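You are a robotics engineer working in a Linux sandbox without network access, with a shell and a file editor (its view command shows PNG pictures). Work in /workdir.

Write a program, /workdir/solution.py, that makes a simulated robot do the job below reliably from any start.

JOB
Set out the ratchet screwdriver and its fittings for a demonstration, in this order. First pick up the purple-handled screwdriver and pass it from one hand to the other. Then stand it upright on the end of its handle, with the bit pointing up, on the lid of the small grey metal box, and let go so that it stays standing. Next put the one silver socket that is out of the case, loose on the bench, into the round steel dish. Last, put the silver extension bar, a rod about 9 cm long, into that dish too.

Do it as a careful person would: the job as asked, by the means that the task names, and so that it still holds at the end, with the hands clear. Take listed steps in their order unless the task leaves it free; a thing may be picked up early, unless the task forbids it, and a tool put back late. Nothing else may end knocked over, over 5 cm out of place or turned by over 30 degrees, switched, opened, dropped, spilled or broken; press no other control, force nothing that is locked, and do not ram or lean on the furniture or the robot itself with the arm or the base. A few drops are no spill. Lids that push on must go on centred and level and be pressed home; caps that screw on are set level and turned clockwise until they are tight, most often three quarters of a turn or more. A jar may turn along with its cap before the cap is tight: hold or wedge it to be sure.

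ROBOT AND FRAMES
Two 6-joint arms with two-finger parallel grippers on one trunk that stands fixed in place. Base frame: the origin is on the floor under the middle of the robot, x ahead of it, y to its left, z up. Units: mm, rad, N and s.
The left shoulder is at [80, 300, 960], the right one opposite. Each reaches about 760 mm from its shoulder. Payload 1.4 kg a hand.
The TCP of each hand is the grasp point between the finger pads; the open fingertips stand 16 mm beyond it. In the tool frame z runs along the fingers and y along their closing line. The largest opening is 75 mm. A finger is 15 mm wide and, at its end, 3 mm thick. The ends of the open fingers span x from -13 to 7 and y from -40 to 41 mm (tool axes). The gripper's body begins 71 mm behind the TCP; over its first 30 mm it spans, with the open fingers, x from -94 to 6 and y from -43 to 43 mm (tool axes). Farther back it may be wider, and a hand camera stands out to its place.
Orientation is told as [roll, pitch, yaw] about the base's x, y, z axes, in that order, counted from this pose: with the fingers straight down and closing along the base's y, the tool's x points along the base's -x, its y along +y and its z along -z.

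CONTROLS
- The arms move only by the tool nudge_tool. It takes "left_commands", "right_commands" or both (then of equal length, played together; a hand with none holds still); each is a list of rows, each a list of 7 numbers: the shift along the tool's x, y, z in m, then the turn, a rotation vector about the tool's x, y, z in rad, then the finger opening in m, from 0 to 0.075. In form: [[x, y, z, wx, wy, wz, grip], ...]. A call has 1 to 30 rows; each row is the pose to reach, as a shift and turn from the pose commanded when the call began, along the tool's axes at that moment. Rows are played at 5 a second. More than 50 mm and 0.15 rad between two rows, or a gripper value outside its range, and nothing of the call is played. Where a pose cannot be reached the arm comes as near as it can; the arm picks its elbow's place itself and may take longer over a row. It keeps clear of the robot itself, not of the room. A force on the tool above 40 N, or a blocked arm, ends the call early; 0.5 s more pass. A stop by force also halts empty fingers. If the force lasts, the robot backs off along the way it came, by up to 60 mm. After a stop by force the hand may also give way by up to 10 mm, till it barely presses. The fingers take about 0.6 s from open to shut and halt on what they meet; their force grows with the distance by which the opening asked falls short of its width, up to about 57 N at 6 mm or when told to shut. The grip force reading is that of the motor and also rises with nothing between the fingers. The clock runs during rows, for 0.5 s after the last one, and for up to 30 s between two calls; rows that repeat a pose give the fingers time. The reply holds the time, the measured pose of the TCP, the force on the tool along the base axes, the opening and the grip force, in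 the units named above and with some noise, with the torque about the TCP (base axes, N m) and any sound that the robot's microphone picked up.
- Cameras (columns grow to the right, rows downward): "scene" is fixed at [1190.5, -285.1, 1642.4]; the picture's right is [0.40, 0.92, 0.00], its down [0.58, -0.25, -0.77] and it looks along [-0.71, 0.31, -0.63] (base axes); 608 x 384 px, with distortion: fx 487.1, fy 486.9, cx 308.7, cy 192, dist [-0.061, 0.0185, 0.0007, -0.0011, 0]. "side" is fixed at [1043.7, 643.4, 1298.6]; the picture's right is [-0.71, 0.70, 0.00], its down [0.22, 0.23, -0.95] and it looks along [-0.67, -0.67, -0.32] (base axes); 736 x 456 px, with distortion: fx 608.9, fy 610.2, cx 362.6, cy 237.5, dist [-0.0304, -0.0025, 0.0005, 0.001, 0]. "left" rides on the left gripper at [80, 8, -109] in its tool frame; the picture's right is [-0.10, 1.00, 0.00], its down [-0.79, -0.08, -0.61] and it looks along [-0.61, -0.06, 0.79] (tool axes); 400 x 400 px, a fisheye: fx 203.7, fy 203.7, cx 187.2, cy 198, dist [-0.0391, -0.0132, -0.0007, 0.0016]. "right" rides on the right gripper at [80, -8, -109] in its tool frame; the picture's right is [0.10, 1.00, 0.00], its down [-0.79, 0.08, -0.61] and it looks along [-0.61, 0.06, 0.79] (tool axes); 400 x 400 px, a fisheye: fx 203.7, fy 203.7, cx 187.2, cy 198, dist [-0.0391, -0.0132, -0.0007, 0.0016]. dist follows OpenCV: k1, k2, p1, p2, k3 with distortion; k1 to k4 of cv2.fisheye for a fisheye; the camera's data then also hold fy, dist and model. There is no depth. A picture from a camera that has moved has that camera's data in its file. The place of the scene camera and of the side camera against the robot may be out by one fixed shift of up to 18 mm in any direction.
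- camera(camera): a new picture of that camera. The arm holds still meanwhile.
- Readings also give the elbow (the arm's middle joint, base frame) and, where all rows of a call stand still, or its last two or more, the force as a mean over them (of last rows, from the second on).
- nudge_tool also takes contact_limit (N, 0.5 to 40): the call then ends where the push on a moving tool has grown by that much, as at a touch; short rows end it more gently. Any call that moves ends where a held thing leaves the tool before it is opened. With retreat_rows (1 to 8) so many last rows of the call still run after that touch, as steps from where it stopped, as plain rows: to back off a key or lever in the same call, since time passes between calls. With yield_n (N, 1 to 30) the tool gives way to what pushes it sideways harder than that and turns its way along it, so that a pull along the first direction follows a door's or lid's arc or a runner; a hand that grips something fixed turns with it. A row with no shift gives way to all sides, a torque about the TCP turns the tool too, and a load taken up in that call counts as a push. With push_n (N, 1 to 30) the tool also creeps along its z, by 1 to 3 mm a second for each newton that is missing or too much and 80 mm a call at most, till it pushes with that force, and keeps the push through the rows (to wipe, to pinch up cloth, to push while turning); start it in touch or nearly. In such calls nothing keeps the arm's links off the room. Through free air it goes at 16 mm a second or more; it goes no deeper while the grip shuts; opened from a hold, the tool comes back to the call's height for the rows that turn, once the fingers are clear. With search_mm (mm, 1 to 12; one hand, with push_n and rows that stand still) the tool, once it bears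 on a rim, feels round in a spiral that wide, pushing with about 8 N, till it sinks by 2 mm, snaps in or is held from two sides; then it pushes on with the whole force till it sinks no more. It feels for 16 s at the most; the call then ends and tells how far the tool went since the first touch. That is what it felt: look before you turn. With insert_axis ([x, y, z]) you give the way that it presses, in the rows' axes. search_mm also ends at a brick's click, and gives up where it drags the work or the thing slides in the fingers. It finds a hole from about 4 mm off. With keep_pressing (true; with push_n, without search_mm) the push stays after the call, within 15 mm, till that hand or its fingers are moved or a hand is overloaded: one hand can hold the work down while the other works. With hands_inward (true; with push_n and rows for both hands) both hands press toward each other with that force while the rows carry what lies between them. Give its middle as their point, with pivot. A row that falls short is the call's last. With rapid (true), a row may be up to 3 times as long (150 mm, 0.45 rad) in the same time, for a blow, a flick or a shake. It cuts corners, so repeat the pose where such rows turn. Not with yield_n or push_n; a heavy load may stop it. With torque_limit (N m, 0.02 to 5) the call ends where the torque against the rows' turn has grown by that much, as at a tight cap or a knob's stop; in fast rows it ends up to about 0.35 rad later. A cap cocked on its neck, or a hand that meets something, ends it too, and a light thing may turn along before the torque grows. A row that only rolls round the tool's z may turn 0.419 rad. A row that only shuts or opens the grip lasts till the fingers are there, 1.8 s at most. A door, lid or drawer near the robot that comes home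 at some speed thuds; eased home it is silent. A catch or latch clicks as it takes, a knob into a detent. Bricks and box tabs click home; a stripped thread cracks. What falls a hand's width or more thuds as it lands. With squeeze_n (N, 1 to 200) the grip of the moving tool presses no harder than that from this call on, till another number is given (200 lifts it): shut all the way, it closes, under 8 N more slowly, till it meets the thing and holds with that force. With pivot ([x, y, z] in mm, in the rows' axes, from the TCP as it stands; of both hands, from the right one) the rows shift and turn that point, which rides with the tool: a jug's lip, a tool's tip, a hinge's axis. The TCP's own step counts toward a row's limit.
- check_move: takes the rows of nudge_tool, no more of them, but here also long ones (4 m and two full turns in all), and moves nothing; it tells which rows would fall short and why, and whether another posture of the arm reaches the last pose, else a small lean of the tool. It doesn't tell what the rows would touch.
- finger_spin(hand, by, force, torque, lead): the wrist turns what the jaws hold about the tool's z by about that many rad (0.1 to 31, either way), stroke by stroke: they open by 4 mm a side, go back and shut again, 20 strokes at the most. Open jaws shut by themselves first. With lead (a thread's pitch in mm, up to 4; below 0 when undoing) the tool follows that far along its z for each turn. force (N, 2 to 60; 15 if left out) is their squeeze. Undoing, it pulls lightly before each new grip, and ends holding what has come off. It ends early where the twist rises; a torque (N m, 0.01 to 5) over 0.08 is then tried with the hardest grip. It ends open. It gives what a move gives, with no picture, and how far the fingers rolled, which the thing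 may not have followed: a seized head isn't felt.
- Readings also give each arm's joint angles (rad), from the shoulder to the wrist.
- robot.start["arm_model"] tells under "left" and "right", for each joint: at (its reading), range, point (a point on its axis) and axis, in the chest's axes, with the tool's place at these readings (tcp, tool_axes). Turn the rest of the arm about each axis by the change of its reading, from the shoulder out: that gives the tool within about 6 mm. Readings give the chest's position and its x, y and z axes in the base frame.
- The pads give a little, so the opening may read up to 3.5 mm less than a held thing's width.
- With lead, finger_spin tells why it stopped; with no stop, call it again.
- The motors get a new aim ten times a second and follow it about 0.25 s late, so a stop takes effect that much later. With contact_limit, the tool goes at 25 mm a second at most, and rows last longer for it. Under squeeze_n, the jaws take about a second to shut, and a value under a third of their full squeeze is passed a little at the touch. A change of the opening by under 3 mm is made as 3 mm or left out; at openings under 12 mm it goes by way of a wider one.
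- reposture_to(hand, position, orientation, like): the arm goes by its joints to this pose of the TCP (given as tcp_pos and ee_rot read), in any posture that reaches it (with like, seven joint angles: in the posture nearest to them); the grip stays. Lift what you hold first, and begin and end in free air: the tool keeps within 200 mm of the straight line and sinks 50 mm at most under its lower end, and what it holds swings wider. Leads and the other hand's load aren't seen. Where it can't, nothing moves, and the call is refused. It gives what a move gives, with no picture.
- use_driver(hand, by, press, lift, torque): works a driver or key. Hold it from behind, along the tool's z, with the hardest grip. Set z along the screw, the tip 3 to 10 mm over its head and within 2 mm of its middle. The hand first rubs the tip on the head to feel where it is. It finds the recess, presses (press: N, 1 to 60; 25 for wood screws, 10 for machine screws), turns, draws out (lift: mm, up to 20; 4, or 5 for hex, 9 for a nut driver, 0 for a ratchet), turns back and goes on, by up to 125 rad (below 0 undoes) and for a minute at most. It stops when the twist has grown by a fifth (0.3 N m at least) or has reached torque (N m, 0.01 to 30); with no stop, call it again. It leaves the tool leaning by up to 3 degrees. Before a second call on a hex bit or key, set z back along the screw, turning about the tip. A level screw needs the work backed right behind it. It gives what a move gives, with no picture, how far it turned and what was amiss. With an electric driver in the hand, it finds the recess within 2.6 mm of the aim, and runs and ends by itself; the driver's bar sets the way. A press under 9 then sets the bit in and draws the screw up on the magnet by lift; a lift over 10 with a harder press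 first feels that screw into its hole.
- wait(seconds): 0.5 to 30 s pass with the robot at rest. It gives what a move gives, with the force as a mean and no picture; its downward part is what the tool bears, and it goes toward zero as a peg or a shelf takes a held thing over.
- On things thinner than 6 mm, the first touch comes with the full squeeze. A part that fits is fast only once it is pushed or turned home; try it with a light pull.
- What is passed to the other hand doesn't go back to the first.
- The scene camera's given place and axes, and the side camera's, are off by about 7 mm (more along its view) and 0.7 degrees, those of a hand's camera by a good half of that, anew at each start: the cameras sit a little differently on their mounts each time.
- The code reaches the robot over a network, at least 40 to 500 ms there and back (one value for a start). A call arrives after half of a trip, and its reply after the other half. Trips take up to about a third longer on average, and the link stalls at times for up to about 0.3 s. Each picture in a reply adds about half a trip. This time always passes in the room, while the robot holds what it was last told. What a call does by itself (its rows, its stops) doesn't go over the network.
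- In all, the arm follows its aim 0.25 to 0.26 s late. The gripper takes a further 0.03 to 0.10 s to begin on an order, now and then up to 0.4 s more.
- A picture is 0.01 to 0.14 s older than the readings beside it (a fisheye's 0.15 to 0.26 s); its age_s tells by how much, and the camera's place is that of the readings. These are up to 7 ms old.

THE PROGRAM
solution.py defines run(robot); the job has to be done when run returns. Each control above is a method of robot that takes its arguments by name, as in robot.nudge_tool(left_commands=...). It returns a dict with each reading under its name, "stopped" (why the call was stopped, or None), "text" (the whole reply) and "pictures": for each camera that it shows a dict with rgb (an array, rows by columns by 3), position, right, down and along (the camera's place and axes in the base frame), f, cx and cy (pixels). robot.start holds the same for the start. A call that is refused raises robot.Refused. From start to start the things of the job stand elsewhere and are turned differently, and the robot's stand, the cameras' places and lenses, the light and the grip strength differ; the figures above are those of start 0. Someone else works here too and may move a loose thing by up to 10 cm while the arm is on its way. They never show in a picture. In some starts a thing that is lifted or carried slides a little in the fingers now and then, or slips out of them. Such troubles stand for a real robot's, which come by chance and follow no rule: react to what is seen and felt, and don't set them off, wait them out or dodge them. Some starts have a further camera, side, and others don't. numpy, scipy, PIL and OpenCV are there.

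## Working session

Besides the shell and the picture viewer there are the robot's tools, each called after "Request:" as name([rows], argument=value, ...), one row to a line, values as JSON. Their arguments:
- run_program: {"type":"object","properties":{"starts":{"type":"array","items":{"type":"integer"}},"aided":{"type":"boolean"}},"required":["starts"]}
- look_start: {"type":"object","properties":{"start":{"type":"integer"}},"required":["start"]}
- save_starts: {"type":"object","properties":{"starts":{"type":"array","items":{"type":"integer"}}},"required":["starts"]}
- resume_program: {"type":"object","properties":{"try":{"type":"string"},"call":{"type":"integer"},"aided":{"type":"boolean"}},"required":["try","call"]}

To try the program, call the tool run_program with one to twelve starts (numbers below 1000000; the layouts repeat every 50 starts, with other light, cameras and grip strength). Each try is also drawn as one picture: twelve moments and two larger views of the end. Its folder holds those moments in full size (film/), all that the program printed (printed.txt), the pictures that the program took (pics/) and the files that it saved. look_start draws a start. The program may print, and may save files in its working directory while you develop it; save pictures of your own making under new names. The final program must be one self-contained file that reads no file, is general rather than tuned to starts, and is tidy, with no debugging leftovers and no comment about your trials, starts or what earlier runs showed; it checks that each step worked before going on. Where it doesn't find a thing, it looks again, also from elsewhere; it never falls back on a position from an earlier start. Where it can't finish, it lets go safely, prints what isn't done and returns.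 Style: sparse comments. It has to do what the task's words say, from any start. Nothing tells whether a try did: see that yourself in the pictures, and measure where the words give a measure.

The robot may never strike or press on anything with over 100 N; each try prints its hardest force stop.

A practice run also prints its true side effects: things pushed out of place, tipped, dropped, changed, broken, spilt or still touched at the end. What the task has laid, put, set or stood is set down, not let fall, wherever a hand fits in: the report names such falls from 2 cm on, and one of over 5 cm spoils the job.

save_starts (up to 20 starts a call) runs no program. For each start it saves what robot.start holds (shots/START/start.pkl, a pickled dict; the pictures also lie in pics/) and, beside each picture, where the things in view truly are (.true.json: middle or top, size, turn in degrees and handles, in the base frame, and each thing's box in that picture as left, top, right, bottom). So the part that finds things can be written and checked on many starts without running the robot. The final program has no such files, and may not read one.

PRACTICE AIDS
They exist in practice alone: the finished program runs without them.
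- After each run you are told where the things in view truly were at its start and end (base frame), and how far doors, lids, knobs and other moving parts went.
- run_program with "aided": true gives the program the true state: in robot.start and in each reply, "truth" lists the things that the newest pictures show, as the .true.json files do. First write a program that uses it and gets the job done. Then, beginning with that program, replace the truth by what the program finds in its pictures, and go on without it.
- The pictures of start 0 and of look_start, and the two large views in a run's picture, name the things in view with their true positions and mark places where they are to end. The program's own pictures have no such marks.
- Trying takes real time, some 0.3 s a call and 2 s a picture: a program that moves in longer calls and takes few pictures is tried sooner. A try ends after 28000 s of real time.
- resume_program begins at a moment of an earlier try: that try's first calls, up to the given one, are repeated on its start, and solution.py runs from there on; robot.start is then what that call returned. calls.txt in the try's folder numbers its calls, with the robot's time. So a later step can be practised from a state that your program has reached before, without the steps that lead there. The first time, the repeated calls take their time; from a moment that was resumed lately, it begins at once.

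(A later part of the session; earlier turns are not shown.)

View /tmp/m0.png

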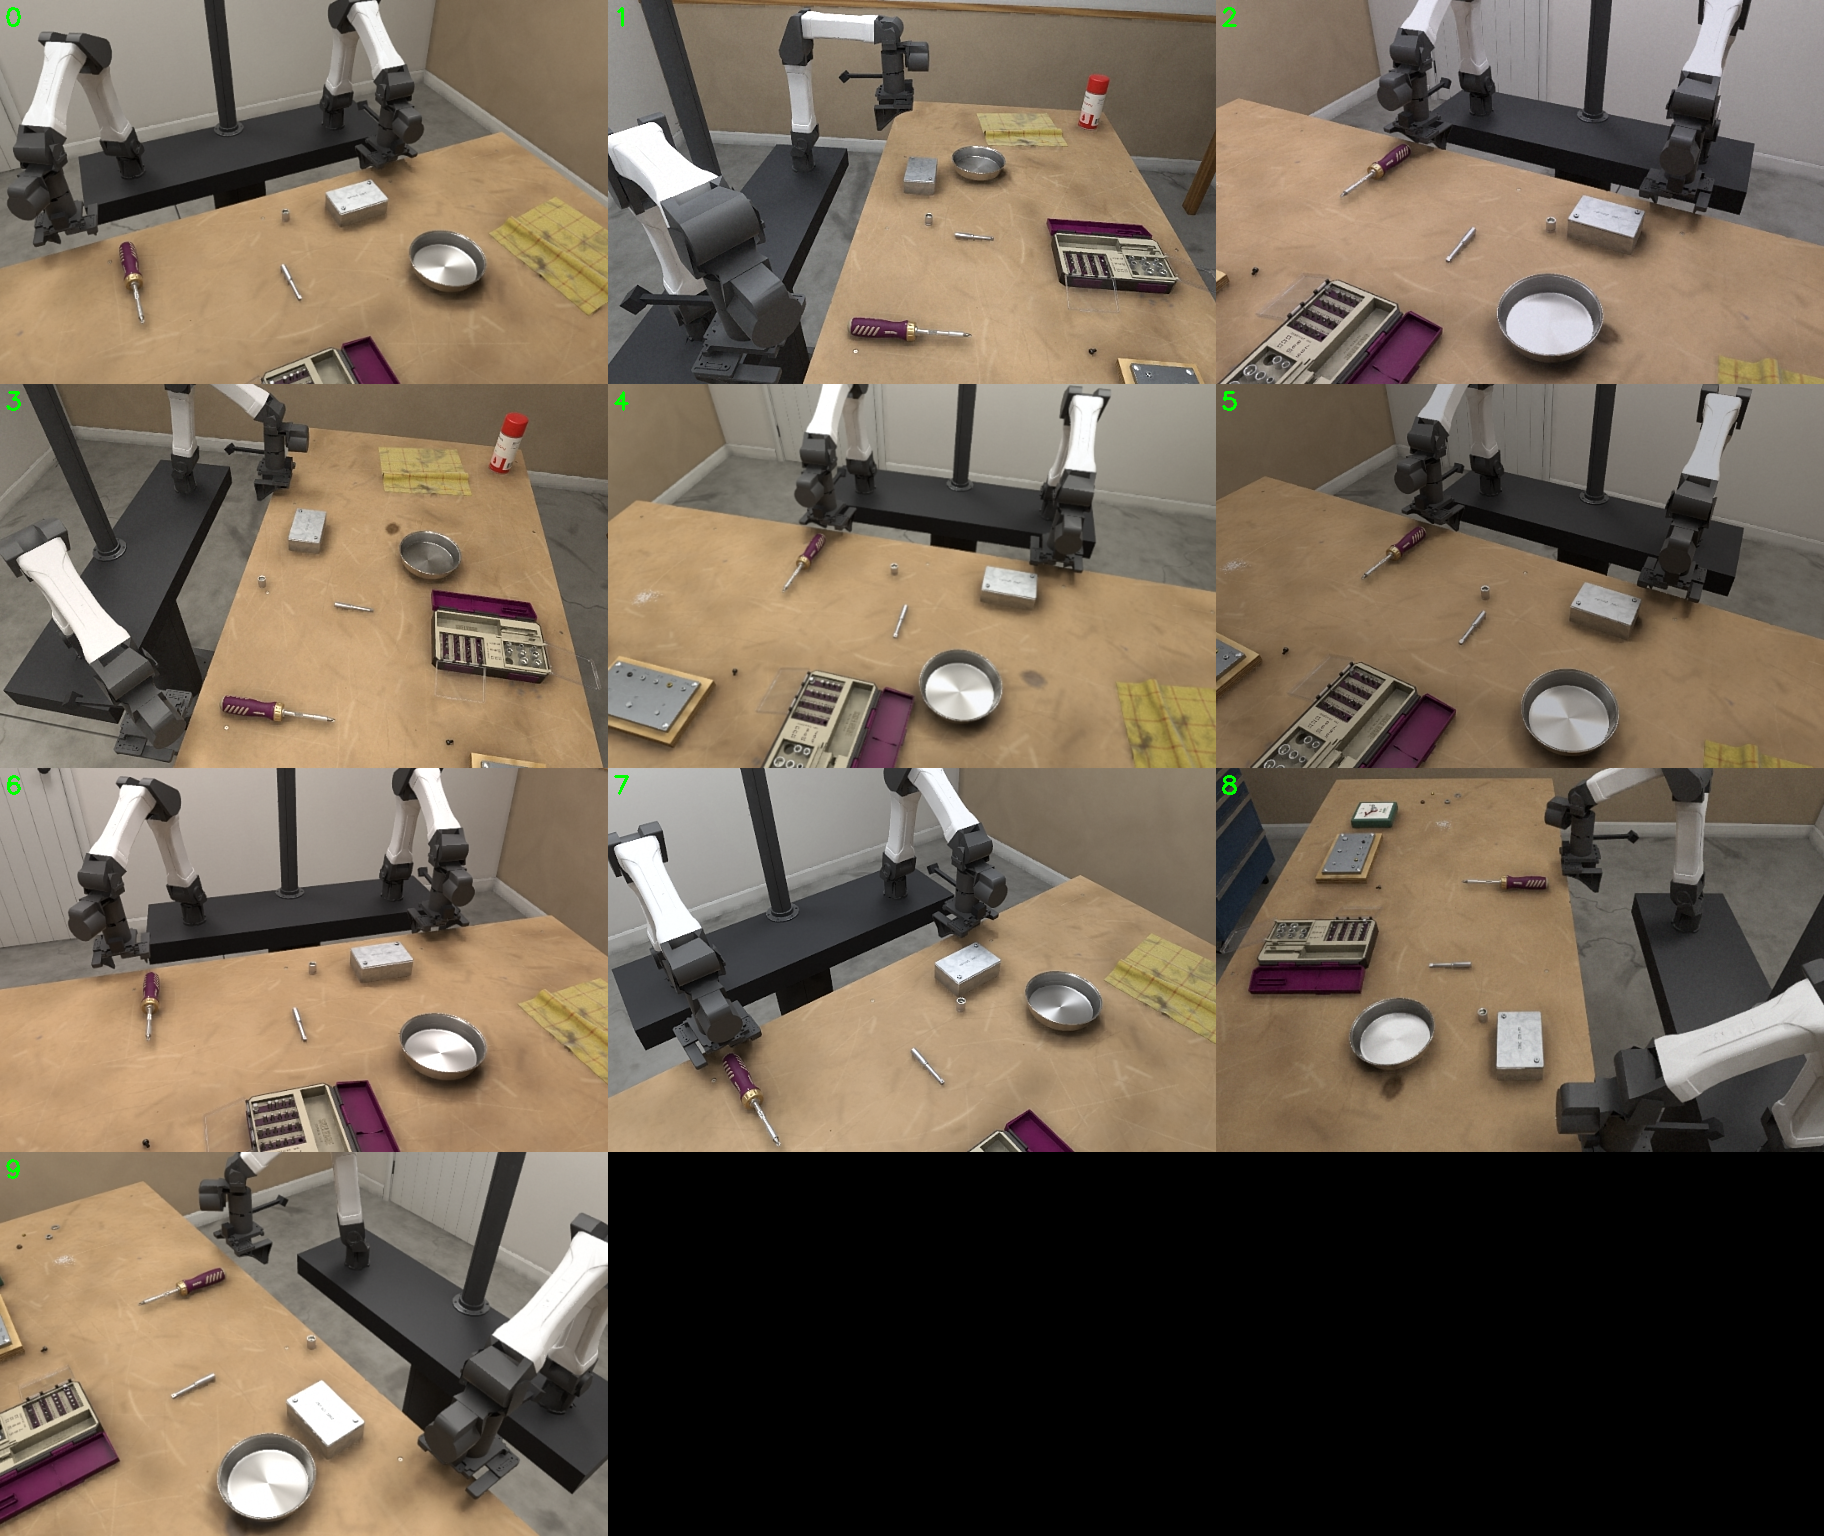

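View /tmp/m1.png

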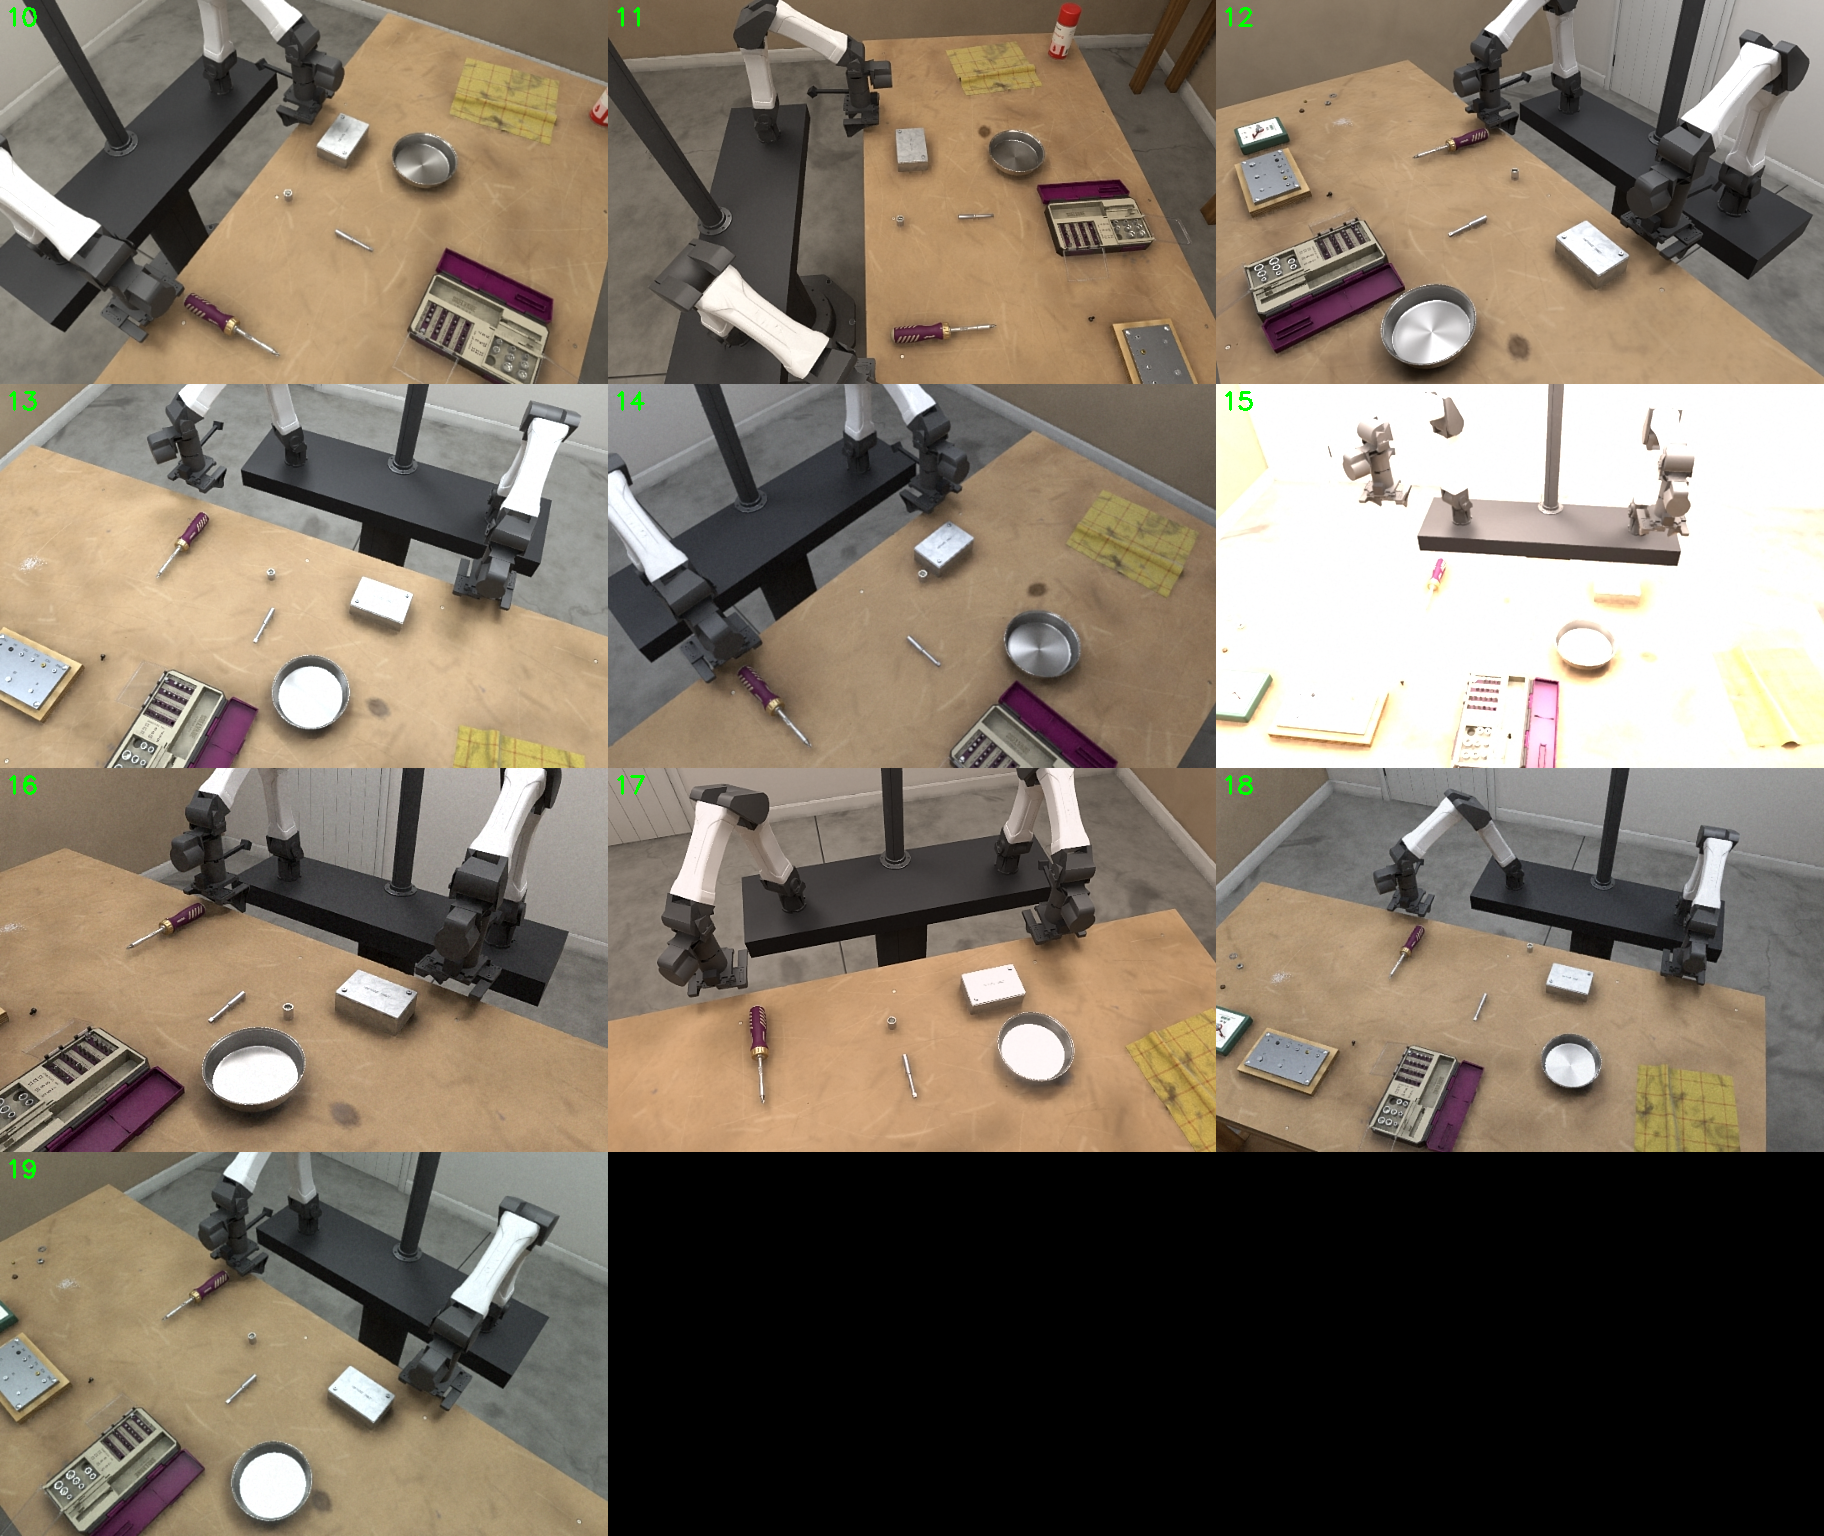

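View /tmp/m2.png

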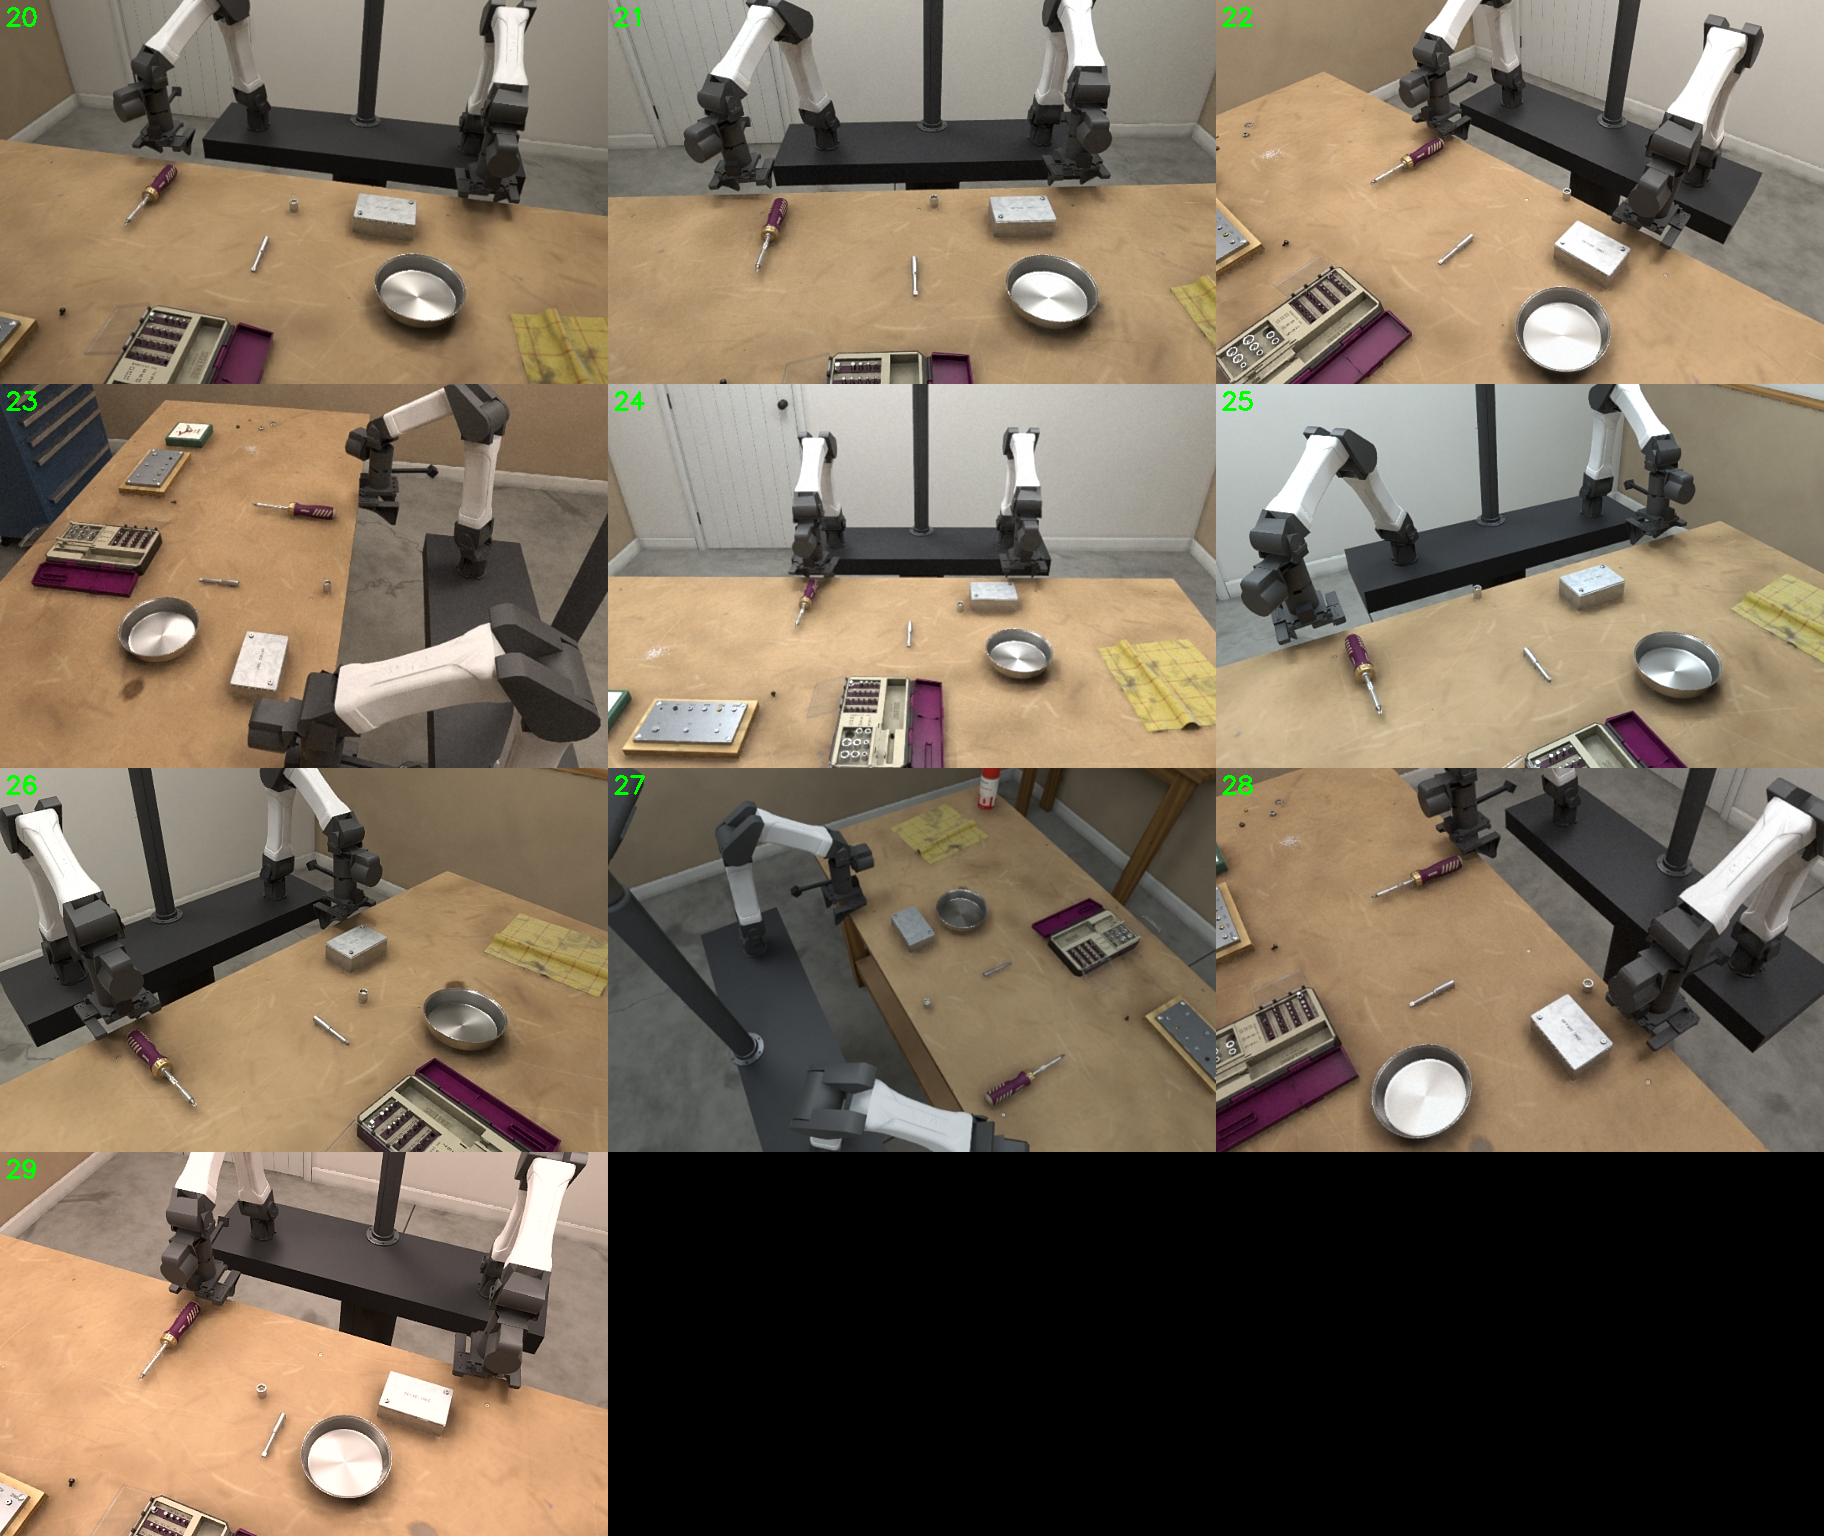

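```bash
cd /workdir; cat > /tmp/b.py <<'E'
import pickle, numpy as np, cv2
ims=[]
for s in range(30):
    d=pickle.load(open(f'shots/{s}/start.pkl','rb'))
    p=d['pictures']['side']
    print(s,p['position'],p['f'],p['rgb'].shape, d['pictures']['left']['f'], d['pictures']['left']['cx'],d['pictures']['left']['cy'],d['pictures']['right']['f'], d['pictures']['left']['rgb'].shape, d['pictures']['left']['model'],d['pictures']['left']['dist'])
    im=p['rgb'][:,:,::-1].copy()
    cv2.putText(im,str(s),(5,35),0,1.2,(0,255,0),2)
    ims.append(cv2.resize(im,(368,228),interpolation=cv2.INTER_AREA))
cv2.imwrite(f'/tmp/m0.png',np.vstack([np.hstack(ims[i*5:i*5+5]) for i in range(6)]))
import json
ims=[]
for s in [0,1,3,7,11,16,21,26]:
    d=pickle.load(open(f'shots/{s}/start.pkl','rb'))
    for c in ['scene','side']:
        T={t['name']:t for t in json.load(open(f'shots/{s}/pics/000_{c}.true.json'))['things']}
        if 'ratchet collar' not in T or 'box' not in T['ratchet collar']: 
            ims.append(np.zeros((400,400,3),np.uint8)); continue
        b=T['ratchet collar']['box']
        im=cv2.copyMakeBorder(d['pictures'][c]['rgb'][:,:,::-1],100,100,100,100,0)
        x,y=(b[0]+b[2])//2+100,(b[1]+b[3])//2+100
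        ims.append(cv2.resize(im[y-70:y+70,x-70:x+70],(400,400),interpolation=cv2.INTER_CUBIC))
cv2.imwrite(f'/tmp/m1.png',np.vstack([np.hstack(ims[i*4:i*4+4]) for i in range(4)]))
E
python3 /tmp/b.py
```

```text
0 [1043.7  643.4 1298.6] 608.9 (456, 736, 3) 203.7 187.2 198.0 203.7 (400, 400, 3) fisheye [-0.0391 -0.0132 -0.0007  0.0016]
1 [1219.1 -190.1 1438.6] 608.9 (456, 736, 3) 203.7 187.2 198.0 203.7 (400, 400, 3) fisheye [-0.0391 -0.0132 -0.0007  0.0016]
2 [1145.4 -966.6 1450.2] 608.9 (456, 736, 3) 203.7 187.2 198.0 203.7 (400, 400, 3) fisheye [-0.0391 -0.0132 -0.0007  0.0016]
3 [1313.5 -496.  1353.8] 608.9 (456, 736, 3) 203.7 187.2 198.0 203.7 (400, 400, 3) fisheye [-0.0391 -0.0132 -0.0007  0.0016]
4 [1219.6 -437.8 1361.6] 608.9 (456, 736, 3) 203.7 187.2 198.0 203.7 (400, 400, 3) fisheye [-0.0391 -0.0132 -0.0007  0.0016]
5 [1022.9 -620.6 1369.8] 608.9 (456, 736, 3) 203.7 187.2 198.0 203.7 (400, 400, 3) fisheye [-0.0391 -0.0132 -0.0007  0.0016]
6 [ 770.4  798.3 1222.4] 608.9 (456, 736, 3) 203.7 187.2 198.0 203.7 (400, 400, 3) fisheye [-0.0391 -0.0132 -0.0007  0.0016]
7 [1081.5  565.6 1423. ] 608.9 (456, 736, 3) 203.7 187.2 198.0 203.7 (400, 400, 3) fisheye [-0.0391 -0.0132 -0.0007  0.0016]
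8 [1394.3 -168.4 1255.7] 608.9 (456, 736, 3) 203.7 187.2 198.0 203.7 (400, 400, 3) fisheye [-0.0391 -0.0132 -0.0007  0.0016]
9 [ 455.4 -911.7 1381.2] 562.1 (456, 736, 3) 203.7 187.2 198.0 203.7 (400, 400, 3) fisheye [-0.0391 -0.0132 -0.0007  0.0016]
10 [1190.3 -409.6 1289. ] 608.9 (456, 736, 3) 203.7 187.2 198.0 203.7 (400, 400, 3) fisheye [-0.0391 -0.0132 -0.0007  0.0016]
11 [1061.  -727.2 1450.9] 608.9 (456, 736, 3) 203.7 187.2 198.0 203.7 (400, 400, 3) fisheye [-0.0391 -0.0132 -0.0007  0.0016]
12 [1103.8 -594.7 1343.7] 608.9 (456, 736, 3) 203.7 187.2 198.0 203.7 (400, 400, 3) fisheye [-0.0391 -0.0132 -0.0007  0.0016]
13 [ 873.1 -895.6 1417.3] 608.9 (456, 736, 3) 203.7 187.2 198.0 203.7 (400, 400, 3) fisheye [-0.0391 -0.0132 -0.0007  0.0016]
14 [ 830.9 -797.6 1331.8] 608.9 (456, 736, 3) 203.7 187.2 198.0 203.7 (400, 400, 3) fisheye [-0.0391 -0.0132 -0.0007  0.0016]
15 [ 907.6 -809.5 1237.7] 608.9 (456, 736, 3) 203.7 187.2 198.0 203.7 (400, 400, 3) fisheye [-0.0391 -0.0132 -0.0007  0.0016]
16 [1149.6 -559.2 1219.7] 608.9 (456, 736, 3) 203.7 187.2 198.0 203.7 (400, 400, 3) fisheye [-0.0391 -0.0132 -0.0007  0.0016]
17 [ 532.2 -935.  1389.8] 585.9 (456, 736, 3) 203.7 187.2 198.0 203.7 (400, 400, 3) fisheye [-0.0391 -0.0132 -0.0007  0.0016]
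18 [ 974.4  625.3 1326.2] 608.9 (456, 736, 3) 203.7 187.2 198.0 203.7 (400, 400, 3) fisheye [-0.0391 -0.0132 -0.0007  0.0016]
19 [1652.8 -107.2 1510.7] 608.9 (456, 736, 3) 203.7 187.2 198.0 203.7 (400, 400, 3) fisheye [-0.0391 -0.0132 -0.0007  0.0016]
20 [ 955.9 -859.8 1207.4] 608.9 (456, 736, 3) 203.7 187.2 198.0 203.7 (400, 400, 3) fisheye [-0.0391 -0.0132 -0.0007  0.0016]
21 [1148.8 -642.2 1202.5] 608.9 (456, 736, 3) 203.7 187.2 198.0 203.7 (400, 400, 3) fisheye [-0.0391 -0.0132 -0.0007  0.0016]
22 [1442.1 -522.9 1330.2] 608.9 (456, 736, 3) 203.7 187.2 198.0 203.7 (400, 400, 3) fisheye [-0.0391 -0.0132 -0.0007  0.0016]
23 [1321.2  -95.1 1337.6] 608.9 (456, 736, 3) 203.7 187.2 198.0 203.7 (400, 400, 3) fisheye [-0.0391 -0.0132 -0.0007  0.0016]
24 [1088.9 -566.2 1363.2] 608.9 (456, 736, 3) 203.7 187.2 198.0 203.7 (400, 400, 3) fisheye [-0.0391 -0.0132 -0.0007  0.0016]
25 [1107.   491.4 1398.6] 608.9 (456, 736, 3) 203.7 187.2 198.0 203.7 (400, 400, 3) fisheye [-0.0391 -0.0132 -0.0007  0.0016]
26 [ 965.   723.5 1239.6] 608.9 (456, 736, 3) 203.7 187.2 198.0 203.7 (400, 400, 3) fisheye [-0.0391 -0.0132 -0.0007  0.0016]
27 [ 887.7  660.5 1301.6] 608.9 (456, 736, 3) 203.7 187.2 198.0 203.7 (400, 400, 3) fisheye [-0.0391 -0.0132 -0.0007  0.0016]
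28 [1135.1 -424.8 1322.6] 608.9 (456, 736, 3) 203.7 187.2 198.0 203.7 (400, 400, 3) fisheye [-0.0391 -0.0132 -0.0007  0.0016]
29 [1187.6 -280.7 1389.1] 608.9 (456, 736, 3) 203.7 187.2 198.0 203.7 (400, 400, 3) fisheye [-0.0391 -0.0132 -0.0007  0.0016]
```

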